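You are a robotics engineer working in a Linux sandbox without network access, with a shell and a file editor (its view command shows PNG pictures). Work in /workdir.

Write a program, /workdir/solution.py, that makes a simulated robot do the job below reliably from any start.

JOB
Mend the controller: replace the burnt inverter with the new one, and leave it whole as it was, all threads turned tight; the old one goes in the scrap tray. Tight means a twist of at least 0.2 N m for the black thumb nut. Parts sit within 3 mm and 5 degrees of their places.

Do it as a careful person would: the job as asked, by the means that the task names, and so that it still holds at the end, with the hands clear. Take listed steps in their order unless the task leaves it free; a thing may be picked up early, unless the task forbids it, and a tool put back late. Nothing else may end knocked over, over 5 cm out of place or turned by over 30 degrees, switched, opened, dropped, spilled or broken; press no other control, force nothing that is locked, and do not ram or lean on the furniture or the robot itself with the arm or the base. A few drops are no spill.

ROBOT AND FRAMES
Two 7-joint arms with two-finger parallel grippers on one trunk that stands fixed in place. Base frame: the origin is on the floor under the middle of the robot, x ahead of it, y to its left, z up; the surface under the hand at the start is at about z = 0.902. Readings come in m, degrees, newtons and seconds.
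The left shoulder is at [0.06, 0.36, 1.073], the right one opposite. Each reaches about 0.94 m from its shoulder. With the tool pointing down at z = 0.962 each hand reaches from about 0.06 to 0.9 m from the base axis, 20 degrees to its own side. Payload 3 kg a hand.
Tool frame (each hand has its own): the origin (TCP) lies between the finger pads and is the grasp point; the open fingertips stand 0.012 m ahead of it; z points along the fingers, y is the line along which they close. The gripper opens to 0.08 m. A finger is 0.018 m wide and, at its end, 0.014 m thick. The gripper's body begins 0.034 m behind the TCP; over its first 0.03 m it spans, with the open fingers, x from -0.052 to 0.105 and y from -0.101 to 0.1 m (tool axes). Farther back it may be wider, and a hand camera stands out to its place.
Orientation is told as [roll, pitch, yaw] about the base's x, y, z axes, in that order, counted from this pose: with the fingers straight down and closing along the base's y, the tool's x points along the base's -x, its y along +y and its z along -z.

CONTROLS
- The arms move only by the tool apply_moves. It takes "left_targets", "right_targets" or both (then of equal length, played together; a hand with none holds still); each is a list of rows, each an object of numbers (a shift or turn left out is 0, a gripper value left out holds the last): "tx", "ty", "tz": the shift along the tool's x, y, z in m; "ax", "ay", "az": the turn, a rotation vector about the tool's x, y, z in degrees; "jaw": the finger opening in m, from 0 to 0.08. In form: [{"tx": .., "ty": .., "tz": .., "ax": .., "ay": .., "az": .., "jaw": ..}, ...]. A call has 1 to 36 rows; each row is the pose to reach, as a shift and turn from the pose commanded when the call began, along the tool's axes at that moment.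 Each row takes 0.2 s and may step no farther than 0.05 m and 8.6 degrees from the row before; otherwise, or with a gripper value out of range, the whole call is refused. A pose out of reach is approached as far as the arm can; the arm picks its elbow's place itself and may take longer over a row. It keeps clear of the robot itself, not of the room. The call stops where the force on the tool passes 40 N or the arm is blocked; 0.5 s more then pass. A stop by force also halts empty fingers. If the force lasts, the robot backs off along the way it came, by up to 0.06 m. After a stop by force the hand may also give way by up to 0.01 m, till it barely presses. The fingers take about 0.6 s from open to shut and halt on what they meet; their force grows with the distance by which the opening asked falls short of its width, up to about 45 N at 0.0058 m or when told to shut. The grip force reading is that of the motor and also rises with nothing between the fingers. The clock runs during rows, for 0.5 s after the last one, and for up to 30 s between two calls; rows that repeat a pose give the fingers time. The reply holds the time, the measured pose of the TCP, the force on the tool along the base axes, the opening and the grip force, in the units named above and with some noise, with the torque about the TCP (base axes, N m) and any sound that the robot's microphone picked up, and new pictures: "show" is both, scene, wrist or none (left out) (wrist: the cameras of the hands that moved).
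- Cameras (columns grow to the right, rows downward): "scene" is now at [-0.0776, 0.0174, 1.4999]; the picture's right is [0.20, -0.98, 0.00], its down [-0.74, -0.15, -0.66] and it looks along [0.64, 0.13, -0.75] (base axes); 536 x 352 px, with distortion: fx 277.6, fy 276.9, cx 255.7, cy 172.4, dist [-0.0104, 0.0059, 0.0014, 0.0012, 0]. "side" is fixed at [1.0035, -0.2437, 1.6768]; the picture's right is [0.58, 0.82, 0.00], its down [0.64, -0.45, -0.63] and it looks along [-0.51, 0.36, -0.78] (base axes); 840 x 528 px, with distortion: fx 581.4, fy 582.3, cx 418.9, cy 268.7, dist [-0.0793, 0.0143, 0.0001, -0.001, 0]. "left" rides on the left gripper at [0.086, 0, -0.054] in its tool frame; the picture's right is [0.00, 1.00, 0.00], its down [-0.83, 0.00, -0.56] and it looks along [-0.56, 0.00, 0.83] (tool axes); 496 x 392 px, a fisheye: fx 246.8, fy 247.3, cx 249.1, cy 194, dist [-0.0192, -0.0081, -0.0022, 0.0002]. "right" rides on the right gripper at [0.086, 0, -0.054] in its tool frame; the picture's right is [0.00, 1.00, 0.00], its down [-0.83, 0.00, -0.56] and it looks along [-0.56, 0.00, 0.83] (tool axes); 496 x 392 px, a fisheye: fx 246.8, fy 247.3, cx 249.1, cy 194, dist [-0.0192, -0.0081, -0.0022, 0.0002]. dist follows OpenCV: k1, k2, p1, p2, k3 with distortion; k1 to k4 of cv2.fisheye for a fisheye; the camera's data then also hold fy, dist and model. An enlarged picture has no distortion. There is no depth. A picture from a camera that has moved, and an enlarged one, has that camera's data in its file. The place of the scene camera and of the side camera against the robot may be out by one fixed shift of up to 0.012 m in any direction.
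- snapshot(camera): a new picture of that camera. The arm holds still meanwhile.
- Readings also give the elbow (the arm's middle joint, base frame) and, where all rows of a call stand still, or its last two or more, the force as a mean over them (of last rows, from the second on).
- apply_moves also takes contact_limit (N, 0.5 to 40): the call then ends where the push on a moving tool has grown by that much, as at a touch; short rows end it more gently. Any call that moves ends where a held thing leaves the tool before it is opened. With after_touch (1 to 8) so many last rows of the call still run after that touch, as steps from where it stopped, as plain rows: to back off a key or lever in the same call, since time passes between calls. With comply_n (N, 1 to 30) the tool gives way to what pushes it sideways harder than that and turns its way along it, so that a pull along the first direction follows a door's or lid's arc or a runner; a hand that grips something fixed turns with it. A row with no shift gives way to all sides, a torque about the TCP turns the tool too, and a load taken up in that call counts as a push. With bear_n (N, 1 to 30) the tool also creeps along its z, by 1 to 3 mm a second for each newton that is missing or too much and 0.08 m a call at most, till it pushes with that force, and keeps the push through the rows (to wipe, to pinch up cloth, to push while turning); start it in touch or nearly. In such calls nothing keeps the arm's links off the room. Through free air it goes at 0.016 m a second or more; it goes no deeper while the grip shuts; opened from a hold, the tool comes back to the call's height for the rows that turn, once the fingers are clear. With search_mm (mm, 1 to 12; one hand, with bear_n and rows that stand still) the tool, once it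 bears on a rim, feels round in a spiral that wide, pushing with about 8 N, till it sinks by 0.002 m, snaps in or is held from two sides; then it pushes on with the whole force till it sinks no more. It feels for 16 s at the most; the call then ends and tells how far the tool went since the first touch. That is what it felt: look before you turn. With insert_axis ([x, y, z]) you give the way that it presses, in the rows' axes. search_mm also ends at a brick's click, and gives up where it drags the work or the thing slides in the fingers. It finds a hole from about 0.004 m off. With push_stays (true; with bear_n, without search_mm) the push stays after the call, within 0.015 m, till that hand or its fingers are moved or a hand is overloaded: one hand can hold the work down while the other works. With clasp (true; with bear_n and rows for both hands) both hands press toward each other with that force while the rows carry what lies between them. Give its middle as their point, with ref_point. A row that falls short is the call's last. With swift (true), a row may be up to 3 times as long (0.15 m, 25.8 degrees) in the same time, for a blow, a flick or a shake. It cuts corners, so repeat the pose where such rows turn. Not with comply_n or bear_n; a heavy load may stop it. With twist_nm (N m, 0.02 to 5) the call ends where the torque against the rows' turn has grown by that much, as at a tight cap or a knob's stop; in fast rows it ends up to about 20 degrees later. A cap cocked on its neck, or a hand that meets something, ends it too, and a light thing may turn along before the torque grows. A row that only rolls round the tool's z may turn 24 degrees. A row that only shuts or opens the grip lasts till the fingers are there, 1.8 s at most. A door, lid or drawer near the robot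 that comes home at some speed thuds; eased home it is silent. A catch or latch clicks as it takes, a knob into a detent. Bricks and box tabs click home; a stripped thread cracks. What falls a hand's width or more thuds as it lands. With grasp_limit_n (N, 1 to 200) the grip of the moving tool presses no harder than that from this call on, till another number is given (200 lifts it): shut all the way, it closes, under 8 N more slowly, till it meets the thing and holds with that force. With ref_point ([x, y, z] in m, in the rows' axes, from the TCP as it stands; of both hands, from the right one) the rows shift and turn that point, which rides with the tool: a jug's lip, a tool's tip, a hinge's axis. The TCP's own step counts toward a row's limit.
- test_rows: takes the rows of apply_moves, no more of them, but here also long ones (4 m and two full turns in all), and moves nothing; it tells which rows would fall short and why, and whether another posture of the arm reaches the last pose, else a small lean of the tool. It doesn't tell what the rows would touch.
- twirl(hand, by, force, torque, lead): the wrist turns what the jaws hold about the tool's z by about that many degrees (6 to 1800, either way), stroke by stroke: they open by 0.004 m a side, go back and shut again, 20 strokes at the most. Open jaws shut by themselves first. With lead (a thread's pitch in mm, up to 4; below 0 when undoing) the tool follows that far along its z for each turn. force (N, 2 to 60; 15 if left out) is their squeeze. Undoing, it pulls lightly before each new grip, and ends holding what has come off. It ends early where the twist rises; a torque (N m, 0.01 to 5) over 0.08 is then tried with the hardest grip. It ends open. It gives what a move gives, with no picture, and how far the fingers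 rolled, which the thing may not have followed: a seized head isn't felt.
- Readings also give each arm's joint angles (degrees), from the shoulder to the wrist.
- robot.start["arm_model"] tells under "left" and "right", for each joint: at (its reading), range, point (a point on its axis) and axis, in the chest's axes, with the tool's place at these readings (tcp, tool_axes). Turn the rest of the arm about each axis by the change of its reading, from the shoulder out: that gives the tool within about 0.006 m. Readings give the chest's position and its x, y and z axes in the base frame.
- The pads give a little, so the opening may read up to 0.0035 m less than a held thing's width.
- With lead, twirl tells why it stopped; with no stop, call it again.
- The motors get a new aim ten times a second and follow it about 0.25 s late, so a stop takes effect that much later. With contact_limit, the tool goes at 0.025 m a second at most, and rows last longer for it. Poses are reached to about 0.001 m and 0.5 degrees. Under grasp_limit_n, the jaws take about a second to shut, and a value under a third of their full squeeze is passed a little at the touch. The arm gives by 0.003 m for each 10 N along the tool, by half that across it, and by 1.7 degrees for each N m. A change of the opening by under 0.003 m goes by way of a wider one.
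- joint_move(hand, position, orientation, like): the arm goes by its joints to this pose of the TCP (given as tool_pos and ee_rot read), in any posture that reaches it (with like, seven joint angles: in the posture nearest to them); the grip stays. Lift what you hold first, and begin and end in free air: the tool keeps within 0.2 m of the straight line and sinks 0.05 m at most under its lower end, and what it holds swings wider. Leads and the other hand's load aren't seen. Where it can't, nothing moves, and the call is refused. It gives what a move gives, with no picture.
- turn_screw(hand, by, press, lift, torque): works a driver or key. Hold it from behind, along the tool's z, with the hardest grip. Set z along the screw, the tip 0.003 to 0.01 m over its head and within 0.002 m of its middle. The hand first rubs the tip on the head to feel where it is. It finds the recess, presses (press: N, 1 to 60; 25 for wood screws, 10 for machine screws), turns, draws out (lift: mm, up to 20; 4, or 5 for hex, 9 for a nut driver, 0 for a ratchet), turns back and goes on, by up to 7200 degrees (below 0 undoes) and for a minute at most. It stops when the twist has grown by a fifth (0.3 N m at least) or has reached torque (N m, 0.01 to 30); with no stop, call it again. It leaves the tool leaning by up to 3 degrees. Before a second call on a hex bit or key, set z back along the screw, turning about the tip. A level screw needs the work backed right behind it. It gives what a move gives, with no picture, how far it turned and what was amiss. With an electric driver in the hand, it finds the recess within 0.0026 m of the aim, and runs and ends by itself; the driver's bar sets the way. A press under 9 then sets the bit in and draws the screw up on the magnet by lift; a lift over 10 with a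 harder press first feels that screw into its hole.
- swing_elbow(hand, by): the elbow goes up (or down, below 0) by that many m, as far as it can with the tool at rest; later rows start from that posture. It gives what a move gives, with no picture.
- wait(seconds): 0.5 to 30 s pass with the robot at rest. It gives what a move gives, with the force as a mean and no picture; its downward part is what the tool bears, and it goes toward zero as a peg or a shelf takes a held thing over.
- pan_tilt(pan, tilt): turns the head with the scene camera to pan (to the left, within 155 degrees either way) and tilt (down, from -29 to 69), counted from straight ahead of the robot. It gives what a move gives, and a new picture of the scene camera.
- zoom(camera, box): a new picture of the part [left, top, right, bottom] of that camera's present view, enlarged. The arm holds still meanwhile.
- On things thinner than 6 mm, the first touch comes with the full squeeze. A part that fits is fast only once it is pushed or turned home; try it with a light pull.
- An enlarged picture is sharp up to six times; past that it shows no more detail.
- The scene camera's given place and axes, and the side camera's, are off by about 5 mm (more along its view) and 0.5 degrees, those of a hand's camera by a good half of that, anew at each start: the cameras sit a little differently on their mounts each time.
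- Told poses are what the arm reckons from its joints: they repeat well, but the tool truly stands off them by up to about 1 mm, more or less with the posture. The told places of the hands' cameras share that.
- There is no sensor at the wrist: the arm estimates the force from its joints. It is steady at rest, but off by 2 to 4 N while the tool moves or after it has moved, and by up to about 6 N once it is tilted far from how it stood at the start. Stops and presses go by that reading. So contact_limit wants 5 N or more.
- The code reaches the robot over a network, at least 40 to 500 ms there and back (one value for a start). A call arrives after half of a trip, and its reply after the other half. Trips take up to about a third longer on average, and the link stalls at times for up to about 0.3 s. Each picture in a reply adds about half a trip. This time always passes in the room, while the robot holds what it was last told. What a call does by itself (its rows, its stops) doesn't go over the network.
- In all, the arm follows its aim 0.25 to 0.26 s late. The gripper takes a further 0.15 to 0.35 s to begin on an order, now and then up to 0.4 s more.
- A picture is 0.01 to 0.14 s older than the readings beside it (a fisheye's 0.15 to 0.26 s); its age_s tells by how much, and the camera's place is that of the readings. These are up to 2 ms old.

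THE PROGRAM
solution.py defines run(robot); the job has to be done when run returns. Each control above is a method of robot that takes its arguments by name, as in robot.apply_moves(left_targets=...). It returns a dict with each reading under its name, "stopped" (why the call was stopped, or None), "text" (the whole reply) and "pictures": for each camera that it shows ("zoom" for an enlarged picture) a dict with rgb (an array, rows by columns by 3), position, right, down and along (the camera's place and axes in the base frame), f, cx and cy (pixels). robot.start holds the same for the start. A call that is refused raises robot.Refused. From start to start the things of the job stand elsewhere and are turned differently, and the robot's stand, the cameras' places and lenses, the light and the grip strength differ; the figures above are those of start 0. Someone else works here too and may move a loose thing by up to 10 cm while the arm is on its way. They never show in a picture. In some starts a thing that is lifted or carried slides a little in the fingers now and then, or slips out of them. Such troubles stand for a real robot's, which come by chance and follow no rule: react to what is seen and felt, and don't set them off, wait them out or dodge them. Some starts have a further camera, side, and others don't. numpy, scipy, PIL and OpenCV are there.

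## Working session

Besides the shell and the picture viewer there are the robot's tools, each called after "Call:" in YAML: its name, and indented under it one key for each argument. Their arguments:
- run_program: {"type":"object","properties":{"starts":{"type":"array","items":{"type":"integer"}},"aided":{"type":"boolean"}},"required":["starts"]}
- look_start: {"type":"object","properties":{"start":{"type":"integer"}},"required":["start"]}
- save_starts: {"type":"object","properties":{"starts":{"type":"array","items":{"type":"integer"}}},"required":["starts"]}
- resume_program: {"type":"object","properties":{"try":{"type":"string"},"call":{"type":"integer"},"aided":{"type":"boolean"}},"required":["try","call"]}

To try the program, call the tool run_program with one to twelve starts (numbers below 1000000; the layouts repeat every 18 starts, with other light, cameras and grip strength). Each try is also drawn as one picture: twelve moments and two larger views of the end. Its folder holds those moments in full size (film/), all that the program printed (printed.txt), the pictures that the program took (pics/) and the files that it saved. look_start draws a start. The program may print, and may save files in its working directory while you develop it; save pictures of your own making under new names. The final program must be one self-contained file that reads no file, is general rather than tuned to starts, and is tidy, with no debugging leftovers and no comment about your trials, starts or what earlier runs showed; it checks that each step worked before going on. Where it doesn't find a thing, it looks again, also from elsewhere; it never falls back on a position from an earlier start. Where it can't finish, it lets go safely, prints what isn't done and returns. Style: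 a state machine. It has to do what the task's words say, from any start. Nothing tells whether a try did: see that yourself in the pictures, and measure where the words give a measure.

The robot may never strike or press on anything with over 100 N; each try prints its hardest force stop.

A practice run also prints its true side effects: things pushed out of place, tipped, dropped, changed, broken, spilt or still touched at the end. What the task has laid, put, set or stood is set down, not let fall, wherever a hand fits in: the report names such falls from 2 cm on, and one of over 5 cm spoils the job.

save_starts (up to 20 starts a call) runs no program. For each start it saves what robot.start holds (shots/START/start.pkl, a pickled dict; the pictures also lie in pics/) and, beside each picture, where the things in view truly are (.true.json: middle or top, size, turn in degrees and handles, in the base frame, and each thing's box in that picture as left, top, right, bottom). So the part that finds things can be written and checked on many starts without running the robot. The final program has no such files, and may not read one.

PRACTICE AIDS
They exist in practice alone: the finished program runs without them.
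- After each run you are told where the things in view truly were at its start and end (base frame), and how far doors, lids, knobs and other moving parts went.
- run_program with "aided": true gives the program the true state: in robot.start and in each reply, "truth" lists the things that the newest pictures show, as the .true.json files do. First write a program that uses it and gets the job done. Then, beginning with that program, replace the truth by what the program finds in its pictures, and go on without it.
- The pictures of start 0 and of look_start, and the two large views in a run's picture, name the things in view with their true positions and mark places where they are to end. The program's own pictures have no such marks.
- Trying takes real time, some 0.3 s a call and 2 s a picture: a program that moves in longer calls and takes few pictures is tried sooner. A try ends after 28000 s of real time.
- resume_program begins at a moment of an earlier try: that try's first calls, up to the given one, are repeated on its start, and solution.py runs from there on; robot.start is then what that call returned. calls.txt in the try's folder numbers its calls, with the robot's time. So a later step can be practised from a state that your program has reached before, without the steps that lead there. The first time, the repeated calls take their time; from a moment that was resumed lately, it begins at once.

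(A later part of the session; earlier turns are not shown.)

Call:
run_program:
  starts: [271,272,274,275,277,278,280,283,284,285,287,305]
  aided: false

```text
start 271: the program ran to its end; ended at 1471 s after 652 calls; force stops 0; side effects: none; picture: runs/045_start271/film.png
truly, at the start (base frame, m): motor controller base middle [0.672, 0.001, 0.95], turned -125.0 degrees; inverter middle [0.74, 0.14, 0.923], turned -100.0 degrees; blue controller cover middle [0.672, 0.001, 0.953], turned -125.0 degrees; black thumb nut middle [0.706, 0.05, 0.987], turned -125.0 degrees; black thumb nut middle [0.638, -0.048, 0.987], turned -125.0 degrees; scrap top [0.71, -0.215, 0.906], turned -90.0 degrees; scrap tray middle [0.71, -0.215, 0.919], turned -90.0 degrees; parts scale middle [0.698, -0.45, 0.911], turned -90.0 degrees; spares holder middle [0.7, 0.19, 0.909], turned -90.0 degrees; parts scale tare button middle [0.612, -0.505, 0.921], slid to -0.0 (shut 0.0, open 0.002); pliers middle [0.942, -0.105, 0.91], turned -60.0 degrees; left rework bench drawer middle [0.696, -0.071, 0.778], slid to 0.0 (shut 0.0, open 0.415); plastic beaker middle [0.998, -0.36, 0.942], turned 0.0 degrees
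truly, at the end (base frame, m): motor controller base middle [0.66, 0.0, 0.95], turned -130.0 degrees; inverter middle [0.672, 0.016, 0.949], turned -130.0 degrees; inverter middle [0.647, -0.015, 0.949], turned -130.0 degrees; blue controller cover middle [0.659, 0.0, 0.953], turned -130.0 degrees; black thumb nut middle [0.698, 0.046, 0.987], turned -51.0 degrees; black thumb nut middle [0.621, -0.046, 0.987], turned -13.0 degrees; burnt inverter middle [0.71, -0.196, 0.927], turned -120.0 degrees; scrap top [0.71, -0.215, 0.906], turned -90.0 degrees; parts scale tare button middle [0.612, -0.505, 0.921], slid to -0.0 (shut 0.0, open 0.002); parts scale middle [0.698, -0.45, 0.911], turned -90.0 degrees; scrap tray middle [0.71, -0.215, 0.919], turned -90.0 degrees; spares holder middle [0.7, 0.19, 0.909], turned -90.0 degrees
truly, parts that move: parts scale tare button slides from 0 (shut) to 2 (open) mm: -0 at the start, -0 to -0 on the way, -0 at the end; left rework bench drawer slides from 0 (shut) to 415 (open) mm: 0 at the start, 0 to 0 on the way, 0 at the end
plug the new inverter in: the new inverter is not where it was
The controller is mended.

start 272: the program ran to its end; ended at 1429 s after 567 calls; force stops 0; side effects: none; picture: runs/045_start272/film.png
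truly, at the start (base frame, m): motor controller base middle [0.643, 0.003, 0.95], turned -79.0 degrees; inverter middle [0.822, -0.002, 0.923], turned -25.0 degrees; blue controller cover middle [0.643, 0.003, 0.953], turned -79.0 degrees; black thumb nut middle [0.631, 0.062, 0.987], turned -79.0 degrees; black thumb nut middle [0.654, -0.056, 0.987], turned -79.0 degrees; scrap top [0.71, -0.215, 0.906], turned -90.0 degrees; spares holder middle [0.7, 0.19, 0.909], turned -90.0 degrees; scrap tray middle [0.71, -0.215, 0.919], turned -90.0 degrees; safety goggles middle [0.898, 0.15, 0.939], turned -70.0 degrees; parts scale middle [0.698, -0.45, 0.911], turned -90.0 degrees; parts scale tare button middle [0.612, -0.505, 0.921], slid to -0.0 (shut 0.0, open 0.002)
truly, at the end (base frame, m): motor controller base middle [0.643, 0.003, 0.95], turned -80.0 degrees; inverter middle [0.647, -0.017, 0.949], turned -80.0 degrees; blue controller cover middle [0.643, 0.003, 0.953], turned -80.0 degrees; black thumb nut middle [0.633, 0.062, 0.987], turned 91.0 degrees; black thumb nut middle [0.653, -0.057, 0.987], turned -53.0 degrees; burnt inverter middle [0.71, -0.194, 0.927], turned -90.0 degrees; scrap top [0.71, -0.215, 0.906], turned -90.0 degrees; parts scale tare button middle [0.612, -0.505, 0.921], slid to -0.0 (shut 0.0, open 0.002); parts scale middle [0.698, -0.45, 0.911], turned -90.0 degrees; scrap tray middle [0.71, -0.215, 0.919], turned -90.0 degrees; spares holder middle [0.7, 0.19, 0.909], turned -90.0 degrees
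truly, parts that move: parts scale tare button slides from 0 (shut) to 2 (open) mm: -0 at the start, -0 to -0 on the way, -0 at the end; left rework bench drawer slides from 0 (shut) to 415 (open) mm: 0 at the start, 0 to 0 on the way, 0 at the end
do the nuts up tight: the fingers did not close on the thumb nut
The controller is mended.

start 274: the program ran to its end; ended at 1936 s after 841 calls; force stops 0; side effects: none; picture: runs/045_start274/film.png
truly, at the start (base frame, m): motor controller base middle [0.719, -0.012, 0.95], turned -94.0 degrees; inverter middle [0.593, 0.173, 0.923], turned -21.0 degrees; blue controller cover middle [0.719, -0.012, 0.953], turned -94.0 degrees; black thumb nut middle [0.723, 0.048, 0.987], turned -94.0 degrees; black thumb nut middle [0.715, -0.071, 0.987], turned -94.0 degrees; scrap top [0.71, -0.215, 0.906], turned -90.0 degrees; scrap tray middle [0.71, -0.215, 0.919], turned -90.0 degrees; spares holder middle [0.7, 0.19, 0.909], turned -90.0 degrees; parts scale tare button middle [0.612, -0.505, 0.921], slid to -0.0 (shut 0.0, open 0.002); parts scale middle [0.698, -0.45, 0.911], turned -90.0 degrees; safety goggles middle [0.898, 0.15, 0.939], turned -70.0 degrees
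truly, at the end (base frame, m): motor controller base middle [0.719, -0.012, 0.95], turned -93.0 degrees; inverter middle [0.72, 0.008, 0.949], turned -93.0 degrees; inverter middle [0.718, -0.033, 0.949], turned -93.0 degrees; blue controller cover middle [0.528, -0.001, 0.931], turned -90.0 degrees; black thumb nut middle [0.684, 0.148, 0.914], turned -177.0 degrees; black thumb nut middle [0.59, -0.159, 0.909], turned 90.0 degrees; burnt inverter middle [0.709, -0.194, 0.927], turned -90.0 degrees; scrap top [0.71, -0.215, 0.906], turned -90.0 degrees; parts scale tare button middle [0.612, -0.505, 0.921], slid to -0.0 (shut 0.0, open 0.002); parts scale middle [0.698, -0.45, 0.911], turned -90.0 degrees; scrap tray middle [0.71, -0.215, 0.919], turned -90.0 degrees; spares holder middle [0.7, 0.19, 0.909], turned -90.0 degrees
truly, parts that move: parts scale tare button slides from 0 (shut) to 2 (open) mm: -0 at the start, -0 to -0 on the way, -0 at the end; left rework bench drawer slides from 0 (shut) to 415 (open) mm: 0 at the start, 0 to 0 on the way, 0 at the end
take the nuts off: the thumb nut slipped out of the fingers
put the cover on: the cover slipped out of the fingers
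put the cover on: the cover is not to be seen
put the cover on: the cover is not to be seen
put the cover on: the cover is not to be seen
put the cover on: the cover is not to be seen
put the cover on: the cover is not to be seen
put the cover on: the cover is not to be seen
Not done: put the cover on; do the nuts up tight; leave the controller in its place

start 275: the program ran to its end; ended at 989 s after 465 calls; force stops 0; side effects: none; picture: runs/045_start275/film.png
truly, at the start (base frame, m): motor controller base middle [0.631, 0.109, 0.95], turned -37.0 degrees; inverter middle [0.731, 0.315, 0.923], turned 115.0 degrees; blue controller cover middle [0.631, 0.109, 0.953], turned -37.0 degrees; black thumb nut middle [0.583, 0.146, 0.987], turned -37.0 degrees; black thumb nut middle [0.678, 0.073, 0.987], turned -37.0 degrees; scrap top [0.653, -0.068, 0.906], turned 8.0 degrees; scrap tray middle [0.653, -0.068, 0.919], turned 8.0 degrees; spares holder middle [0.7, 0.24, 0.909], turned -90.0 degrees; left rework bench drawer middle [0.696, -0.021, 0.778], slid to 0.0 (shut 0.0, open 0.415); parts scale middle [0.698, -0.4, 0.911], turned -90.0 degrees; parts scale tare button middle [0.612, -0.455, 0.921], slid to -0.0 (shut 0.0, open 0.002); pliers middle [0.942, -0.055, 0.91], turned -60.0 degrees
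truly, at the end (base frame, m): motor controller base middle [0.63, 0.11, 0.95], turned -40.0 degrees; inverter middle [0.645, 0.097, 0.949], turned -40.0 degrees; blue controller cover middle [0.63, 0.11, 0.953], turned -40.0 degrees; black thumb nut middle [0.583, 0.148, 0.987], turned 97.0 degrees; black thumb nut middle [0.676, 0.072, 0.987], turned 126.0 degrees; burnt inverter middle [0.652, -0.067, 0.927], turned -61.0 degrees; scrap top [0.653, -0.068, 0.906], turned 8.0 degrees; parts scale tare button middle [0.612, -0.455, 0.921], slid to -0.0 (shut 0.0, open 0.002); parts scale middle [0.698, -0.4, 0.911], turned -90.0 degrees; spares holder middle [0.7, 0.24, 0.909], turned -90.0 degrees
truly, parts that move: left rework bench drawer slides from 0 (shut) to 415 (open) mm: 0 at the start, 0 to 0 on the way, 0 at the end; parts scale tare button slides from 0 (shut) to 2 (open) mm: -0 at the start, -0 to -0 on the way, -0 at the end
The controller is mended.

start 277: the program ran to its end; ended at 1064 s after 485 calls; force stops 0; side effects: none; picture: runs/045_start277/film.png
truly, at the start (base frame, m): motor controller base middle [0.756, 0.007, 0.95], turned -93.0 degrees; inverter middle [0.811, 0.153, 0.923], turned -34.0 degrees; blue controller cover middle [0.756, 0.007, 0.953], turned -93.0 degrees; black thumb nut middle [0.759, 0.067, 0.987], turned -93.0 degrees; black thumb nut middle [0.753, -0.053, 0.987], turned -93.0 degrees; scrap top [0.8, -0.193, 0.906], turned 8.0 degrees; spares holder middle [0.75, 0.14, 0.909], turned -90.0 degrees; scrap tray middle [0.8, -0.193, 0.919], turned 8.0 degrees
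truly, at the end (base frame, m): motor controller base middle [0.756, 0.007, 0.95], turned -93.0 degrees; inverter middle [0.755, -0.013, 0.949], turned -93.0 degrees; blue controller cover middle [0.756, 0.006, 0.953], turned -93.0 degrees; black thumb nut middle [0.759, 0.067, 0.987], turned 59.0 degrees; black thumb nut middle [0.752, -0.053, 0.987], turned 81.0 degrees; burnt inverter middle [0.78, -0.195, 0.927], turned -120.0 degrees; scrap top [0.8, -0.193, 0.906], turned 8.0 degrees; parts scale tare button middle [0.662, -0.555, 0.921], slid to -0.0 (shut 0.0, open 0.002); parts scale middle [0.748, -0.5, 0.911], turned -90.0 degrees
truly, parts that move: left rework bench drawer slides from 0 (shut) to 415 (open) mm: 0 at the start, 0 to 0 on the way, 0 at the end; parts scale tare button slides from 0 (shut) to 2 (open) mm: -0 at the start, -0 to -0 on the way, -0 at the end
The controller is mended.

start 278: the program ran to its end; ended at 1079 s after 576 calls; force stops 0; side effects: none; picture: runs/045_start278/film.png
truly, at the start (base frame, m): motor controller base middle [0.661, 0.049, 0.95], turned -53.0 degrees; inverter middle [0.544, 0.193, 0.923], turned -148.0 degrees; blue controller cover middle [0.661, 0.049, 0.953], turned -53.0 degrees; black thumb nut middle [0.625, 0.097, 0.987], turned -53.0 degrees; black thumb nut middle [0.697, 0.001, 0.987], turned -53.0 degrees; scrap top [0.685, -0.146, 0.906], turned 172.0 degrees; scrap tray middle [0.685, -0.146, 0.919], turned 172.0 degrees; spares holder middle [0.7, 0.19, 0.909], turned -90.0 degrees; parts scale middle [0.698, -0.45, 0.911], turned -90.0 degrees; safety goggles middle [0.898, 0.15, 0.939], turned -70.0 degrees; left rework bench drawer middle [0.696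, -0.071, 0.778], slid to 0.0 (shut 0.0, open 0.415); pliers middle [0.942, -0.105, 0.91], turned -60.0 degrees; parts scale tare button middle [0.612, -0.505, 0.921], slid to -0.0 (shut 0.0, open 0.002)
truly, at the end (base frame, m): motor controller base middle [0.662, 0.05, 0.95], turned -55.0 degrees; inverter middle [0.674, 0.034, 0.949], turned -55.0 degrees; blue controller cover middle [0.662, 0.05, 0.953], turned -55.0 degrees; black thumb nut middle [0.627, 0.099, 0.987], turned 115.0 degrees; black thumb nut middle [0.697, 0.001, 0.987], turned 108.0 degrees; burnt inverter middle [0.666, -0.143, 0.927], turned -60.0 degrees; scrap top [0.685, -0.146, 0.906], turned 172.0 degrees; parts scale tare button middle [0.612, -0.505, 0.921], slid to -0.0 (shut 0.0, open 0.002); parts scale middle [0.698, -0.45, 0.911], turned -90.0 degrees; spares holder middle [0.7, 0.19, 0.909], turned -90.0 degrees; scrap tray middle [0.685, -0.146, 0.919], turned 172.0 degrees
truly, parts that move: left rework bench drawer slides from 0 (shut) to 415 (open) mm: 0 at the start, 0 to 0 on the way, 0 at the end; parts scale tare button slides from 0 (shut) to 2 (open) mm: -0 at the start, -0 to -0 on the way, -0 at the end
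The controller is mended.

start 280: the program ran to its end; ended at 1050 s after 551 calls; force stops 0; side effects: none; picture: runs/045_start280/film.png
truly, at the start (base frame, m): motor controller base middle [0.622, 0.071, 0.95], turned -103.0 degrees; inverter middle [0.798, 0.09, 0.923], turned 148.0 degrees; blue controller cover middle [0.622, 0.071, 0.953], turned -103.0 degrees; black thumb nut middle [0.636, 0.129, 0.987], turned -103.0 degrees; black thumb nut middle [0.608, 0.013, 0.987], turned -103.0 degrees; scrap top [0.71, -0.115, 0.906], turned -90.0 degrees; scrap tray middle [0.71, -0.115, 0.919], turned -90.0 degrees; parts scale middle [0.698, -0.35, 0.911], turned -90.0 degrees; parts scale tare button middle [0.612, -0.405, 0.921], slid to -0.0 (shut 0.0, open 0.002); spares holder middle [0.7, 0.29, 0.909], turned -90.0 degrees; left rework bench drawer middle [0.696, 0.029, 0.778], slid to 0.0 (shut 0.0, open 0.415); pliers middle [0.942, -0.005, 0.91], turned -60.0 degrees
truly, at the end (base frame, m): motor controller base middle [0.621, 0.071, 0.95], turned -105.0 degrees; inverter middle [0.616, 0.052, 0.949], turned -105.0 degrees; blue controller cover middle [0.62, 0.072, 0.953], turned -105.0 degrees; black thumb nut middle [0.636, 0.129, 0.987], turned 8.0 degrees; black thumb nut middle [0.606, 0.013, 0.987], turned 7.0 degrees; burnt inverter middle [0.71, -0.094, 0.927], turned -90.0 degrees; scrap top [0.71, -0.115, 0.906], turned -90.0 degrees; parts scale tare button middle [0.612, -0.405, 0.921], slid to -0.0 (shut 0.0, open 0.002); parts scale middle [0.698, -0.35, 0.911], turned -90.0 degrees; spares holder middle [0.7, 0.29, 0.909], turned -90.0 degrees
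truly, parts that move: parts scale tare button slides from 0 (shut) to 2 (open) mm: -0 at the start, -0 to -0 on the way, -0 at the end; left rework bench drawer slides from 0 (shut) to 415 (open) mm: 0 at the start, 0 to 0 on the way, 0 at the end
The controller is mended.

start 283: the program ran to its end; ended at 1235 s after 592 calls; force stops 0; side effects: none; picture: runs/045_start283/film.png
truly, at the start (base frame, m): motor controller base middle [0.737, 0.063, 0.95], turned -56.0 degrees; inverter middle [0.801, 0.325, 0.923], turned -18.0 degrees; blue controller cover middle [0.737, 0.063, 0.953], turned -56.0 degrees; black thumb nut middle [0.703, 0.113, 0.987], turned -56.0 degrees; black thumb nut middle [0.77, 0.014, 0.987], turned -56.0 degrees; scrap top [0.81, -0.165, 0.906], turned -90.0 degrees; scrap tray middle [0.81, -0.165, 0.919], turned -90.0 degrees; parts scale tare button middle [0.712, -0.455, 0.921], slid to -0.0 (shut 0.0, open 0.002); parts scale middle [0.798, -0.4, 0.911], turned -90.0 degrees
truly, at the end (base frame, m): motor controller base middle [0.735, 0.057, 0.95], turned -56.0 degrees; inverter middle [0.746, 0.041, 0.949], turned -56.0 degrees; blue controller cover middle [0.735, 0.058, 0.953], turned -56.0 degrees; black thumb nut middle [0.701, 0.107, 0.987], turned 57.0 degrees; black thumb nut middle [0.768, 0.007, 0.987], turned -119.0 degrees; burnt inverter middle [0.81, -0.185, 0.927], turned -120.0 degrees; scrap top [0.81, -0.165, 0.906], turned -90.0 degrees; parts scale tare button middle [0.712, -0.455, 0.921], slid to -0.0 (shut 0.0, open 0.002); parts scale middle [0.798, -0.4, 0.911], turned -90.0 degrees
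truly, parts that move: parts scale tare button slides from 0 (shut) to 2 (open) mm: -0 at the start, -0 to -0 on the way, -0 at the end; left rework bench drawer slides from 0 (shut) to 415 (open) mm: 0 at the start, 0 to 0 on the way, 0 at the end
The controller is mended.

start 284: the program ran to its end; ended at 1010 s after 532 calls; force stops 0; side effects: none; picture: runs/045_start284/film.png
truly, at the start (base frame, m): motor controller base middle [0.739, 0.101, 0.95], turned -103.0 degrees; inverter middle [0.759, 0.342, 0.923], turned -130.0 degrees; blue controller cover middle [0.739, 0.101, 0.953], turned -103.0 degrees; black thumb nut middle [0.753, 0.16, 0.987], turned -103.0 degrees; black thumb nut middle [0.726, 0.043, 0.987], turned -103.0 degrees; scrap top [0.76, -0.165, 0.906], turned -90.0 degrees; spares holder middle [0.75, 0.24, 0.909], turned -90.0 degrees; scrap tray middle [0.76, -0.165, 0.919], turned -90.0 degrees; safety goggles middle [0.948, 0.2, 0.939], turned -70.0 degrees
truly, at the end (base frame, m): motor controller base middle [0.739, 0.101, 0.95], turned -102.0 degrees; inverter middle [0.735, 0.082, 0.949], turned -103.0 degrees; blue controller cover middle [0.738, 0.102, 0.953], turned -102.0 degrees; black thumb nut middle [0.752, 0.16, 0.987], turned 37.0 degrees; black thumb nut middle [0.726, 0.043, 0.987], turned -50.0 degrees; burnt inverter middle [0.759, -0.142, 0.927], turned -60.0 degrees; scrap top [0.76, -0.165, 0.906], turned -90.0 degrees; parts scale tare button middle [0.662, -0.455, 0.921], slid to -0.0 (shut 0.0, open 0.002); parts scale middle [0.748, -0.4, 0.911], turned -90.0 degrees; spares holder middle [0.75, 0.24, 0.909], turned -90.0 degrees
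truly, parts that move: parts scale tare button slides from 0 (shut) to 2 (open) mm: -0 at the start, -0 to -0 on the way, -0 at the end; left rework bench drawer slides from 0 (shut) to 415 (open) mm: 0 at the start, 0 to 0 on the way, 0 at the end
The controller is mended.

start 285: the program ran to its end; ended at 1085 s after 505 calls; force stops 0; side effects: none; picture: runs/045_start285/film.png
truly, at the start (base frame, m): motor controller base middle [0.648, 0.06, 0.95], turned -54.0 degrees; inverter middle [0.795, 0.019, 0.923], turned 20.0 degrees; blue controller cover middle [0.648, 0.06, 0.953], turned -54.0 degrees; black thumb nut middle [0.612, 0.108, 0.987], turned -54.0 degrees; black thumb nut middle [0.683, 0.011, 0.987], turned -54.0 degrees; scrap top [0.71, -0.115, 0.906], turned -90.0 degrees; spares holder middle [0.7, 0.29, 0.909], turned -90.0 degrees; scrap tray middle [0.71, -0.115, 0.919], turned -90.0 degrees; parts scale middle [0.698, -0.35, 0.911], turned -90.0 degrees; parts scale tare button middle [0.612, -0.405, 0.921], slid to -0.0 (shut 0.0, open 0.002); safety goggles middle [0.898, 0.25, 0.939], turned -70.0 degrees
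truly, at the end (base frame, m): motor controller base middle [0.648, 0.061, 0.95], turned -55.0 degrees; inverter middle [0.659, 0.045, 0.949], turned -56.0 degrees; blue controller cover middle [0.648, 0.062, 0.953], turned -55.0 degrees; black thumb nut middle [0.614, 0.11, 0.987], turned 87.0 degrees; black thumb nut middle [0.682, 0.012, 0.987], turned 109.0 degrees; burnt inverter middle [0.709, -0.094, 0.927], turned -59.0 degrees; scrap top [0.71, -0.115, 0.906], turned -90.0 degrees; parts scale tare button middle [0.612, -0.405, 0.921], slid to -0.0 (shut 0.0, open 0.002); parts scale middle [0.698, -0.35, 0.911], turned -90.0 degrees; spares holder middle [0.7, 0.29, 0.909], turned -90.0 degrees
truly, parts that move: parts scale tare button slides from 0 (shut) to 2 (open) mm: -0 at the start, -0 to -0 on the way, -0 at the end; left rework bench drawer slides from 0 (shut) to 415 (open) mm: 0 at the start, 0 to 0 on the way, 0 at the end
The controller is mended.

start 287: the program ran to its end; ended at 1257 s after 546 calls; force stops 0; side effects: none; picture: runs/045_start287/film.png
truly, at the start (base frame, m): motor controller base middle [0.652, 0.008, 0.95], turned -49.0 degrees; inverter middle [0.632, 0.197, 0.91], turned -46.0 degrees; blue controller cover middle [0.652, 0.008, 0.953], turned -49.0 degrees; black thumb nut middle [0.612, 0.053, 0.987], turned -49.0 degrees; black thumb nut middle [0.691, -0.037, 0.987], turned -49.0 degrees; scrap top [0.71, -0.215, 0.906], turned -90.0 degrees; scrap tray middle [0.71, -0.215, 0.919], turned -90.0 degrees; parts scale tare button middle [0.612, -0.505, 0.921], slid to -0.0 (shut 0.0, open 0.002); parts scale middle [0.698, -0.45, 0.911], turned -90.0 degrees; spares holder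 middle [0.7, 0.19, 0.909], turned -90.0 degrees
truly, at the end (base frame, m): motor controller base middle [0.652, 0.008, 0.95], turned -50.0 degrees; inverter middle [0.665, -0.008, 0.949], turned -51.0 degrees; blue controller cover middle [0.653, 0.008, 0.953], turned -50.0 degrees; black thumb nut middle [0.614, 0.054, 0.987], turned 116.0 degrees; black thumb nut middle [0.691, -0.039, 0.987], turned 155.0 degrees; burnt inverter middle [0.709, -0.194, 0.927], turned -60.0 degrees; scrap top [0.71, -0.215, 0.906], turned -90.0 degrees; parts scale tare button middle [0.612, -0.505, 0.921], slid to -0.0 (shut 0.0, open 0.002); parts scale middle [0.698, -0.45, 0.911], turned -90.0 degrees; scrap tray middle [0.71, -0.215, 0.919], turned -90.0 degrees; spares holder middle [0.7, 0.19, 0.909], turned -90.0 degrees
truly, parts that move: parts scale tare button slides from 0 (shut) to 2 (open) mm: -0 at the start, -0 to -0 on the way, -0 at the end; left rework bench drawer slides from 0 (shut) to 415 (open) mm: 0 at the start, 0 to 0 on the way, 0 at the end; right rework bench drawer slides from 0 (shut) to 415 (open) mm: 0 at the start, 0 to 0 on the way, 0 at the end
The controller is mended.

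start 305: the program ran to its end; ended at 1407 s after 659 calls; force stops 0; side effects: none; picture: runs/045_start305/film.png
truly, at the start (base frame, m): motor controller base middle [0.652, 0.008, 0.95], turned -49.0 degrees; inverter middle [0.632, 0.197, 0.91], turned -46.0 degrees; blue controller cover middle [0.652, 0.008, 0.953], turned -49.0 degrees; black thumb nut middle [0.612, 0.053, 0.987], turned -49.0 degrees; black thumb nut middle [0.691, -0.037, 0.987], turned -49.0 degrees; scrap top [0.71, -0.215, 0.906], turned -90.0 degrees; scrap tray middle [0.71, -0.215, 0.919], turned -90.0 degrees; spares holder middle [0.7, 0.19, 0.909], turned -90.0 degrees; parts scale middle [0.698, -0.45, 0.911], turned -90.0 degrees; parts scale tare button middle [0.612, -0.505, 0.921], slid to -0.0 (shut 0.0, open 0.002)
truly, at the end (base frame, m): motor controller base middle [0.653, 0.009, 0.95], turned -50.0 degrees; inverter middle [0.64, 0.024, 0.949], turned -50.0 degrees; inverter middle [0.666, -0.006, 0.949], turned -51.0 degrees; blue controller cover middle [0.653, 0.01, 0.953], turned -50.0 degrees; black thumb nut middle [0.614, 0.055, 0.987], turned 121.0 degrees; black thumb nut middle [0.691, -0.037, 0.987], turned -94.0 degrees; burnt inverter middle [0.709, -0.195, 0.927], turned -60.0 degrees; scrap top [0.71, -0.215, 0.906], turned -90.0 degrees; parts scale tare button middle [0.612, -0.505, 0.921], slid to -0.0 (shut 0.0, open 0.002); parts scale middle [0.698, -0.45, 0.911], turned -90.0 degrees; scrap tray middle [0.71, -0.215, 0.919], turned -90.0 degrees; spares holder middle [0.7, 0.19, 0.909], turned -90.0 degrees
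truly, parts that move: parts scale tare button slides from 0 (shut) to 2 (open) mm: -0 at the start, -0 to -0 on the way, -0 at the end; left rework bench drawer slides from 0 (shut) to 415 (open) mm: 0 at the start, 0 to 0 on the way, 0 at the end; right rework bench drawer slides from 0 (shut) to 415 (open) mm: 0 at the start, 0 to 0 on the way, 0 at the end
plug the new inverter in: the fingers did not close on the new inverter
The controller is mended.
```

```bash
cd /workdir && ls && ls runs/045_start274 runs/045_start274/pics | head -150 && cat runs/045_start274/printed.txt && wc -l src/*
```

```text
brk.py
build.sh
cal0.py
cal1.py
cal2.py
cal3.py
cal4.py
cal5.py
col.py
dat.py
dev.py
devtail.py
e1.py
e2.py
e3.py
e4.py
e5.py
ed.py
final_037.py
fv.py
inj.py
lg.sh
lib0.py
lk.py
log.txt
mkres.py
mock.py
mont.py
pics
probe.py
refit.py
res.py
runs
shots
solution.py
src
src_020
src_021
src_022
src_024
src_029
src_033
src_034
src_037
src_045
start0
summ.py
t1.py
t10.py
t11.py
t12.py
t13.py
t14.py
t15.py
t16.py
t17.py
t18.py
t19.py
t2.py
t20.py
t21.py
t22.py
t23.py
t24.py
t25.py
t3.py
t4.py
t5.py
t6.py
t7.py
t8.py
t9.py
t_find.py
top.py
top0.py
v
vis.py
runs/045_start274:
calls.txt
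film
film.png
pics
printed.txt
solution.py

runs/045_start274/pics:
000_left.json
000_left.png
000_right.json
000_right.png
000_scene.json
000_scene.png
000_side.json
000_side.png
003_zoom.json
003_zoom.png
004_zoom.json
004_zoom.png
005_left.json
005_left.png
008_zoom.json
008_zoom.png
009_zoom.json
009_zoom.png
010_right.json
010_right.png
012_left.json
012_left.png
015_right.json
015_right.png
019_zoom.json
019_zoom.png
021_zoom.json
021_zoom.png
025_zoom.json
025_zoom.png
028_zoom.json
028_zoom.png
032_zoom.json
032_zoom.png
035_zoom.json
035_zoom.png
039_zoom.json
039_zoom.png
041_zoom.json
041_zoom.png
046_zoom.json
046_zoom.png
048_zoom.json
048_zoom.png
089_zoom.json
089_zoom.png
092_zoom.json
092_zoom.png
104_left.json
104_left.png
107_right.json
107_right.png
109_left.json
109_left.png
111_right.json
111_right.png
115_zoom.json
115_zoom.png
117_zoom.json
117_zoom.png
121_zoom.json
121_zoom.png
124_zoom.json
124_zoom.png
126_zoom.json
126_zoom.png
128_zoom.json
128_zoom.png
130_zoom.json
130_zoom.png
132_zoom.json
132_zoom.png
136_zoom.json
136_zoom.png
138_zoom.json
138_zoom.png
141_zoom.json
141_zoom.png
144_zoom.json
144_zoom.png
147_zoom.json
147_zoom.png
149_zoom.json
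149_zoom.png
152_zoom.json
152_zoom.png
154_zoom.json
154_zoom.png
156_zoom.json
156_zoom.png
158_zoom.json
158_zoom.png
162_zoom.json
162_zoom.png
164_zoom.json
164_zoom.png
198_zoom.json
198_zoom.png
200_zoom.json
200_zoom.png
205_zoom.json
205_zoom.png
213_zoom.json
213_zoom.png
215_zoom.json
215_zoom.png
217_zoom.json
217_zoom.png
219_zoom.json
219_zoom.png
228_zoom.json
228_zoom.png
235_zoom.json
235_zoom.png
238_zoom.json
238_zoom.png
240_zoom.json
240_zoom.png
242_zoom.json
242_zoom.png
244_zoom.json
244_zoom.png
246_zoom.json
246_zoom.png
251_zoom.json
251_zoom.png
267_zoom.json
267_zoom.png
269_zoom.json
269_zoom.png
284_zoom.json
284_zoom.png
286_zoom.json
286_zoom.png
288_zoom.json
288_zoom.png
295_zoom.json
295_zoom.png
297_zoom.json
297_zoom.png
300_zoom.json
take the nuts off: the thumb nut slipped out of the fingers
put the cover on: the cover slipped out of the fingers
put the cover on: the cover is not to be seen
put the cover on: the cover is not to be seen
put the cover on: the cover is not to be seen
put the cover on: the cover is not to be seen
put the cover on: the cover is not to be seen
put the cover on: the cover is not to be seen
Not done: put the cover on; do the nuts up tight; leave the controller in its place
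  102 src/a_geom.py
   90 src/b1_shape.py
  107 src/b2_parts.py
  192 src/c1_see.py
  160 src/c2_bench.py
  338 src/d_arm.py
  278 src/e_work.py
  536 src/f_job.py
 1803 total
```

```bash
cd /workdir; cat build.sh; cat src/b2_parts.py
```

```text
#!/bin/bash
# build.sh [final] [extra files]
cd /workdir
if [ "$1" = final ]; then cat src/*.py > solution.py; else cat src/*.py devtail.py "$@" > solution.py; fi
python -c "import ast;ast.parse(open('solution.py').read())" && wc -l solution.py
# ---------------------------------------------------------------- the parts and the hand

# A part that rights itself may be let go askew of its resting pose.
Grip = collections.namedtuple("Grip", "frame width cost askew", defaults=(0.0, np.eye(4)))
CORNERS, FLATS = range(0, 360, 30), range(15, 360, 30)      # of a thumb nut
UPRIGHT, UPSIDE_DOWN = [(0, 0, 0)], [(180, 0, 0)]
ON_SIDE = [(0, 90, 0), (0, -90, 0), (90, 0, 0), (-90, 0, 0)]
ON_RIM = [90 * level((0, 0, 0), yaw)[:3, 0] for yaw in FLATS[::3]]


def grips(width, aim, backs, leans, yaws=(0, 180), roll=0, asides=(0,), cost=0.0, askew=0):
    """Tool poses on a part that aim at a point of it from some way back and aside (mm)."""
    point = pose(np.multiply(aim, MM), (roll, 0, 0))
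    return [Grip(point @ tool_pose((0, 0, 0), yaw, lean) @ pose((aside * MM, 0, -back * MM)), width * MM,
                 cost + abs(lean) / 60 + abs(back - backs[0]) / 5, pose(turn=askew * level((0, 0, 0), yaw)[:3, 1]))
            for back, lean, yaw, aside in itertools.product(backs, leans, yaws, asides)]


def both_ways(*angles):
    return sorted({way * angle for angle in angles for way in (1, -1)}, key=abs)


class Kind(Shape):
    """A kind of thing: its shape, its telling colour, the ways it can lie and be gripped."""

    def __init__(self, colour, prisms, lines=(), spacing=2, rests=UPRIGHT, holds=(), likeness=0.25):
        super().__init__(prisms, lines, spacing)
        self.colour, self.grips, self.likeness = colour, holds, likeness
        self.rests = [pose(turn=turn) for turn in rests]
        self.radius = length(self.corners).max()

    def resting(self, rest, on, yaw):
        return level(on + UP * self.hang(rest), yaw) @ rest


def module_kind(body, top):
    faces = [5.16 * fin + face for fin in np.arange(-2.5, 3) for face in (-0.77, 0.77)] + [-17.45, 17.45]
    lines = [np.array([(x, y, 3), (x, y, 18)]) * MM for x in (-8, 8) for y in faces]
    lines += [np.array([(x, -17, 19.3), (x, 17, 19.3)]) * MM for x in (-8, 8)] + drawn(oblong(13, 34), 21)
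    return Kind(body, [Prism(oblong(6.3, 28.1), -19.9, -12.2, "brown"),
                       Prism(oblong(4, 26), -21, -19.9, edges=False),
                       Prism(oblong(15.8, 37.5), -12.2, 1.5, body),
                       Prism(oblong(16, 37.6), 1.5, 20.9, top)], lines,
                rests=UPRIGHT + ON_SIDE + UPSIDE_DOWN,
                holds=grips(38, (0, 0, 11), (8, 12), range(-130, 131, 10))
                + grips(38, (0, 0, 3), (12, 15), both_ways(30, 40, 50, 60))
                + grips(38, (0, 0, -2), (12, 15), both_ways(120, 135, 150, 180), cost=1)
                + grips(16, (0, 0, 6), (14, 18), range(-135, 136, 15), yaws=(90, -90), cost=3)
                + grips(16, (0, 0, 6), (14, 18), both_ways(0, 15, 90), (90, -90), asides=(10, -10), cost=4)
                + grips(42, (0, 0, 0), (12, 15), both_ways(45, 60, 75, 90, 105, 120, 135), roll=90, cost=3))


STUD_X, STUD_TOP, SOCKET_X = 60, 96, 20
SOCKETS = [pose(np.array([end * SOCKET_X, 0, 47]) * MM) for end in (1, -1)]
MODULE, BURNT = module_kind("green", None), module_kind("brown", "brown")
NUT = Kind("black", [Prism(disc(26, sides=12), -3, 7, "black", smooth=True),
                     Prism(disc(16), -7, -3, "black", smooth=True)],
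           drawn(disc(8.7), 7) + drawn(disc(8.7), -7), spacing=1.2, rests=UPRIGHT + ON_RIM + UPSIDE_DOWN,
           holds=grips(25, (0, 0, 0), (8,), both_ways(0, 15, 30, 45), CORNERS)
           + grips(25, (0, 0, 2), (7,), both_ways(0, 25), FLATS, asides=(5, -5), cost=2)
           + grips(25, (0, 0, 2), (8,), (-40,), FLATS[::3], cost=2, askew=15)
           + grips(25, (0, 0, 2), (8,), (-90, 90, -65, 115), FLATS[::3], cost=1)
           + grips(25, (0, 0, 1.4), (11,), (155,), FLATS[::3], askew=-15)
           + grips(25, (0, 0, 4), (11,), (180,), CORNERS))
COVER = Kind("blue", [Prism(oblong(154, 58), -27, 27, "blue")],
             [line for x in range(-28, 29, 7) for line in drawn(oblong(2.4, 36, x), 27.2)]
             + drawn(disc(11, STUD_X), 27) + drawn(disc(11, -STUD_X), 27), spacing=4,
             holds=grips(58, (0, 0, 21), (0,), both_ways(0, 7, 14))
             + [grip for x in (0, 35, -35) for grip in grips(58, (x, 0, 21), (0, 3), both_ways(0, 12, 25), cost=5)])
STUD = Kind("black", [Prism(disc(6), -2, 0, edges=False)], drawn(disc(6, sides=32), 0))
BASE = Kind("green", [Prism(oblong(170, 84), 0, 24, edges=False), Prism(oblong(100, 48), 24, 25.6, "green")]
            + [prism for end in (1, -1) for prism in (
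                Prism(oblong(16, 40, end * SOCKET_X), 25.6, 35),
                Prism(disc(10, end * 41), 25.6, 41, edges=False),
                Prism(disc(8, end * STUD_X), 24, STUD_TOP, edges=False))],
            drawn(oblong(170, 84), 24)
            + [line for end in (1, -1) for line in drawn(disc(6, end * STUD_X), STUD_TOP)
               + drawn(oblong(8.6, 30.6, end * SOCKET_X), 35)], spacing=3,
            holds=[grip for end in (1, -1) for grip in grips(8, (end * STUD_X, 0, 70), (0,), (0,), CORNERS)])
TRAY = Kind("red", [Prism(oblong(120, 100), -17, -13, "red", edges=False)]
            + [Prism(wall, -13, 18, "red", edges=False) for end in (1, -1)
               for wall in (oblong(5, 110, x=end * 62.5), oblong(130, 5, y=end * 52.5))],
            drawn(oblong(130, 110), 18), spacing=4, likeness=0.15)
HOLDER = Kind("black", [Prism(oblong(60, 70), -7, 7, "black")], spacing=3)
FOREARM = Shape([Prism(oblong(320, 110, -105), -55, 130, edges=False)])


@functools.lru_cache(maxsize=None)
def hand_shape(opening):
    """The gripper with its camera, in tool axes, for an opening in whole millimetres."""
    blocks = [(oblong(38, 204), -50, -34), (oblong(56, 210), -108, -50), (oblong(28, 36, -41), -84, -46),
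              (oblong(44, 44, 96), -90, -46), (oblong(70, 30, 60), -105, -75),
              (disc(92), -260, -108), (oblong(50, 56, 0, 68), -150, -108)]
    for side in (1, -1):
        blocks += [(oblong(20, thick, 0, side * (opening / 2 + out)), low, high)
                   for thick, out, low, high in ((13, 6.5, -7, 11), (13, 13, -15, -7), (18, 20, -34, -15))]
    return Shape([Prism(*block, edges=False) for block in blocks])


def finger_shape(opening):
    """The edges of both fingertips that face the hand's camera."""
    lines = np.array([[(10.5, 8.1, -6.2), (10.4, 8.1, 7.0)], [(10.6, 12.8, -6.0), (10.6, 12.7, 7.2)],
                      [(9.8, 1.0, 9.0), (9.8, 12.5, 9.0)], [(9.9, 6.7, -6.7), (-7.2, 6.6, -6.8)],
                      [(-6.3, 1.0, -6.4), (-6.3, 6.0, -6.5)]]) * MM + (0, opening / 2, 0)
    return Shape(hand_shape(0).prisms[:1], [*lines, *lines * (1, -1, 1)], spacing=1)
```

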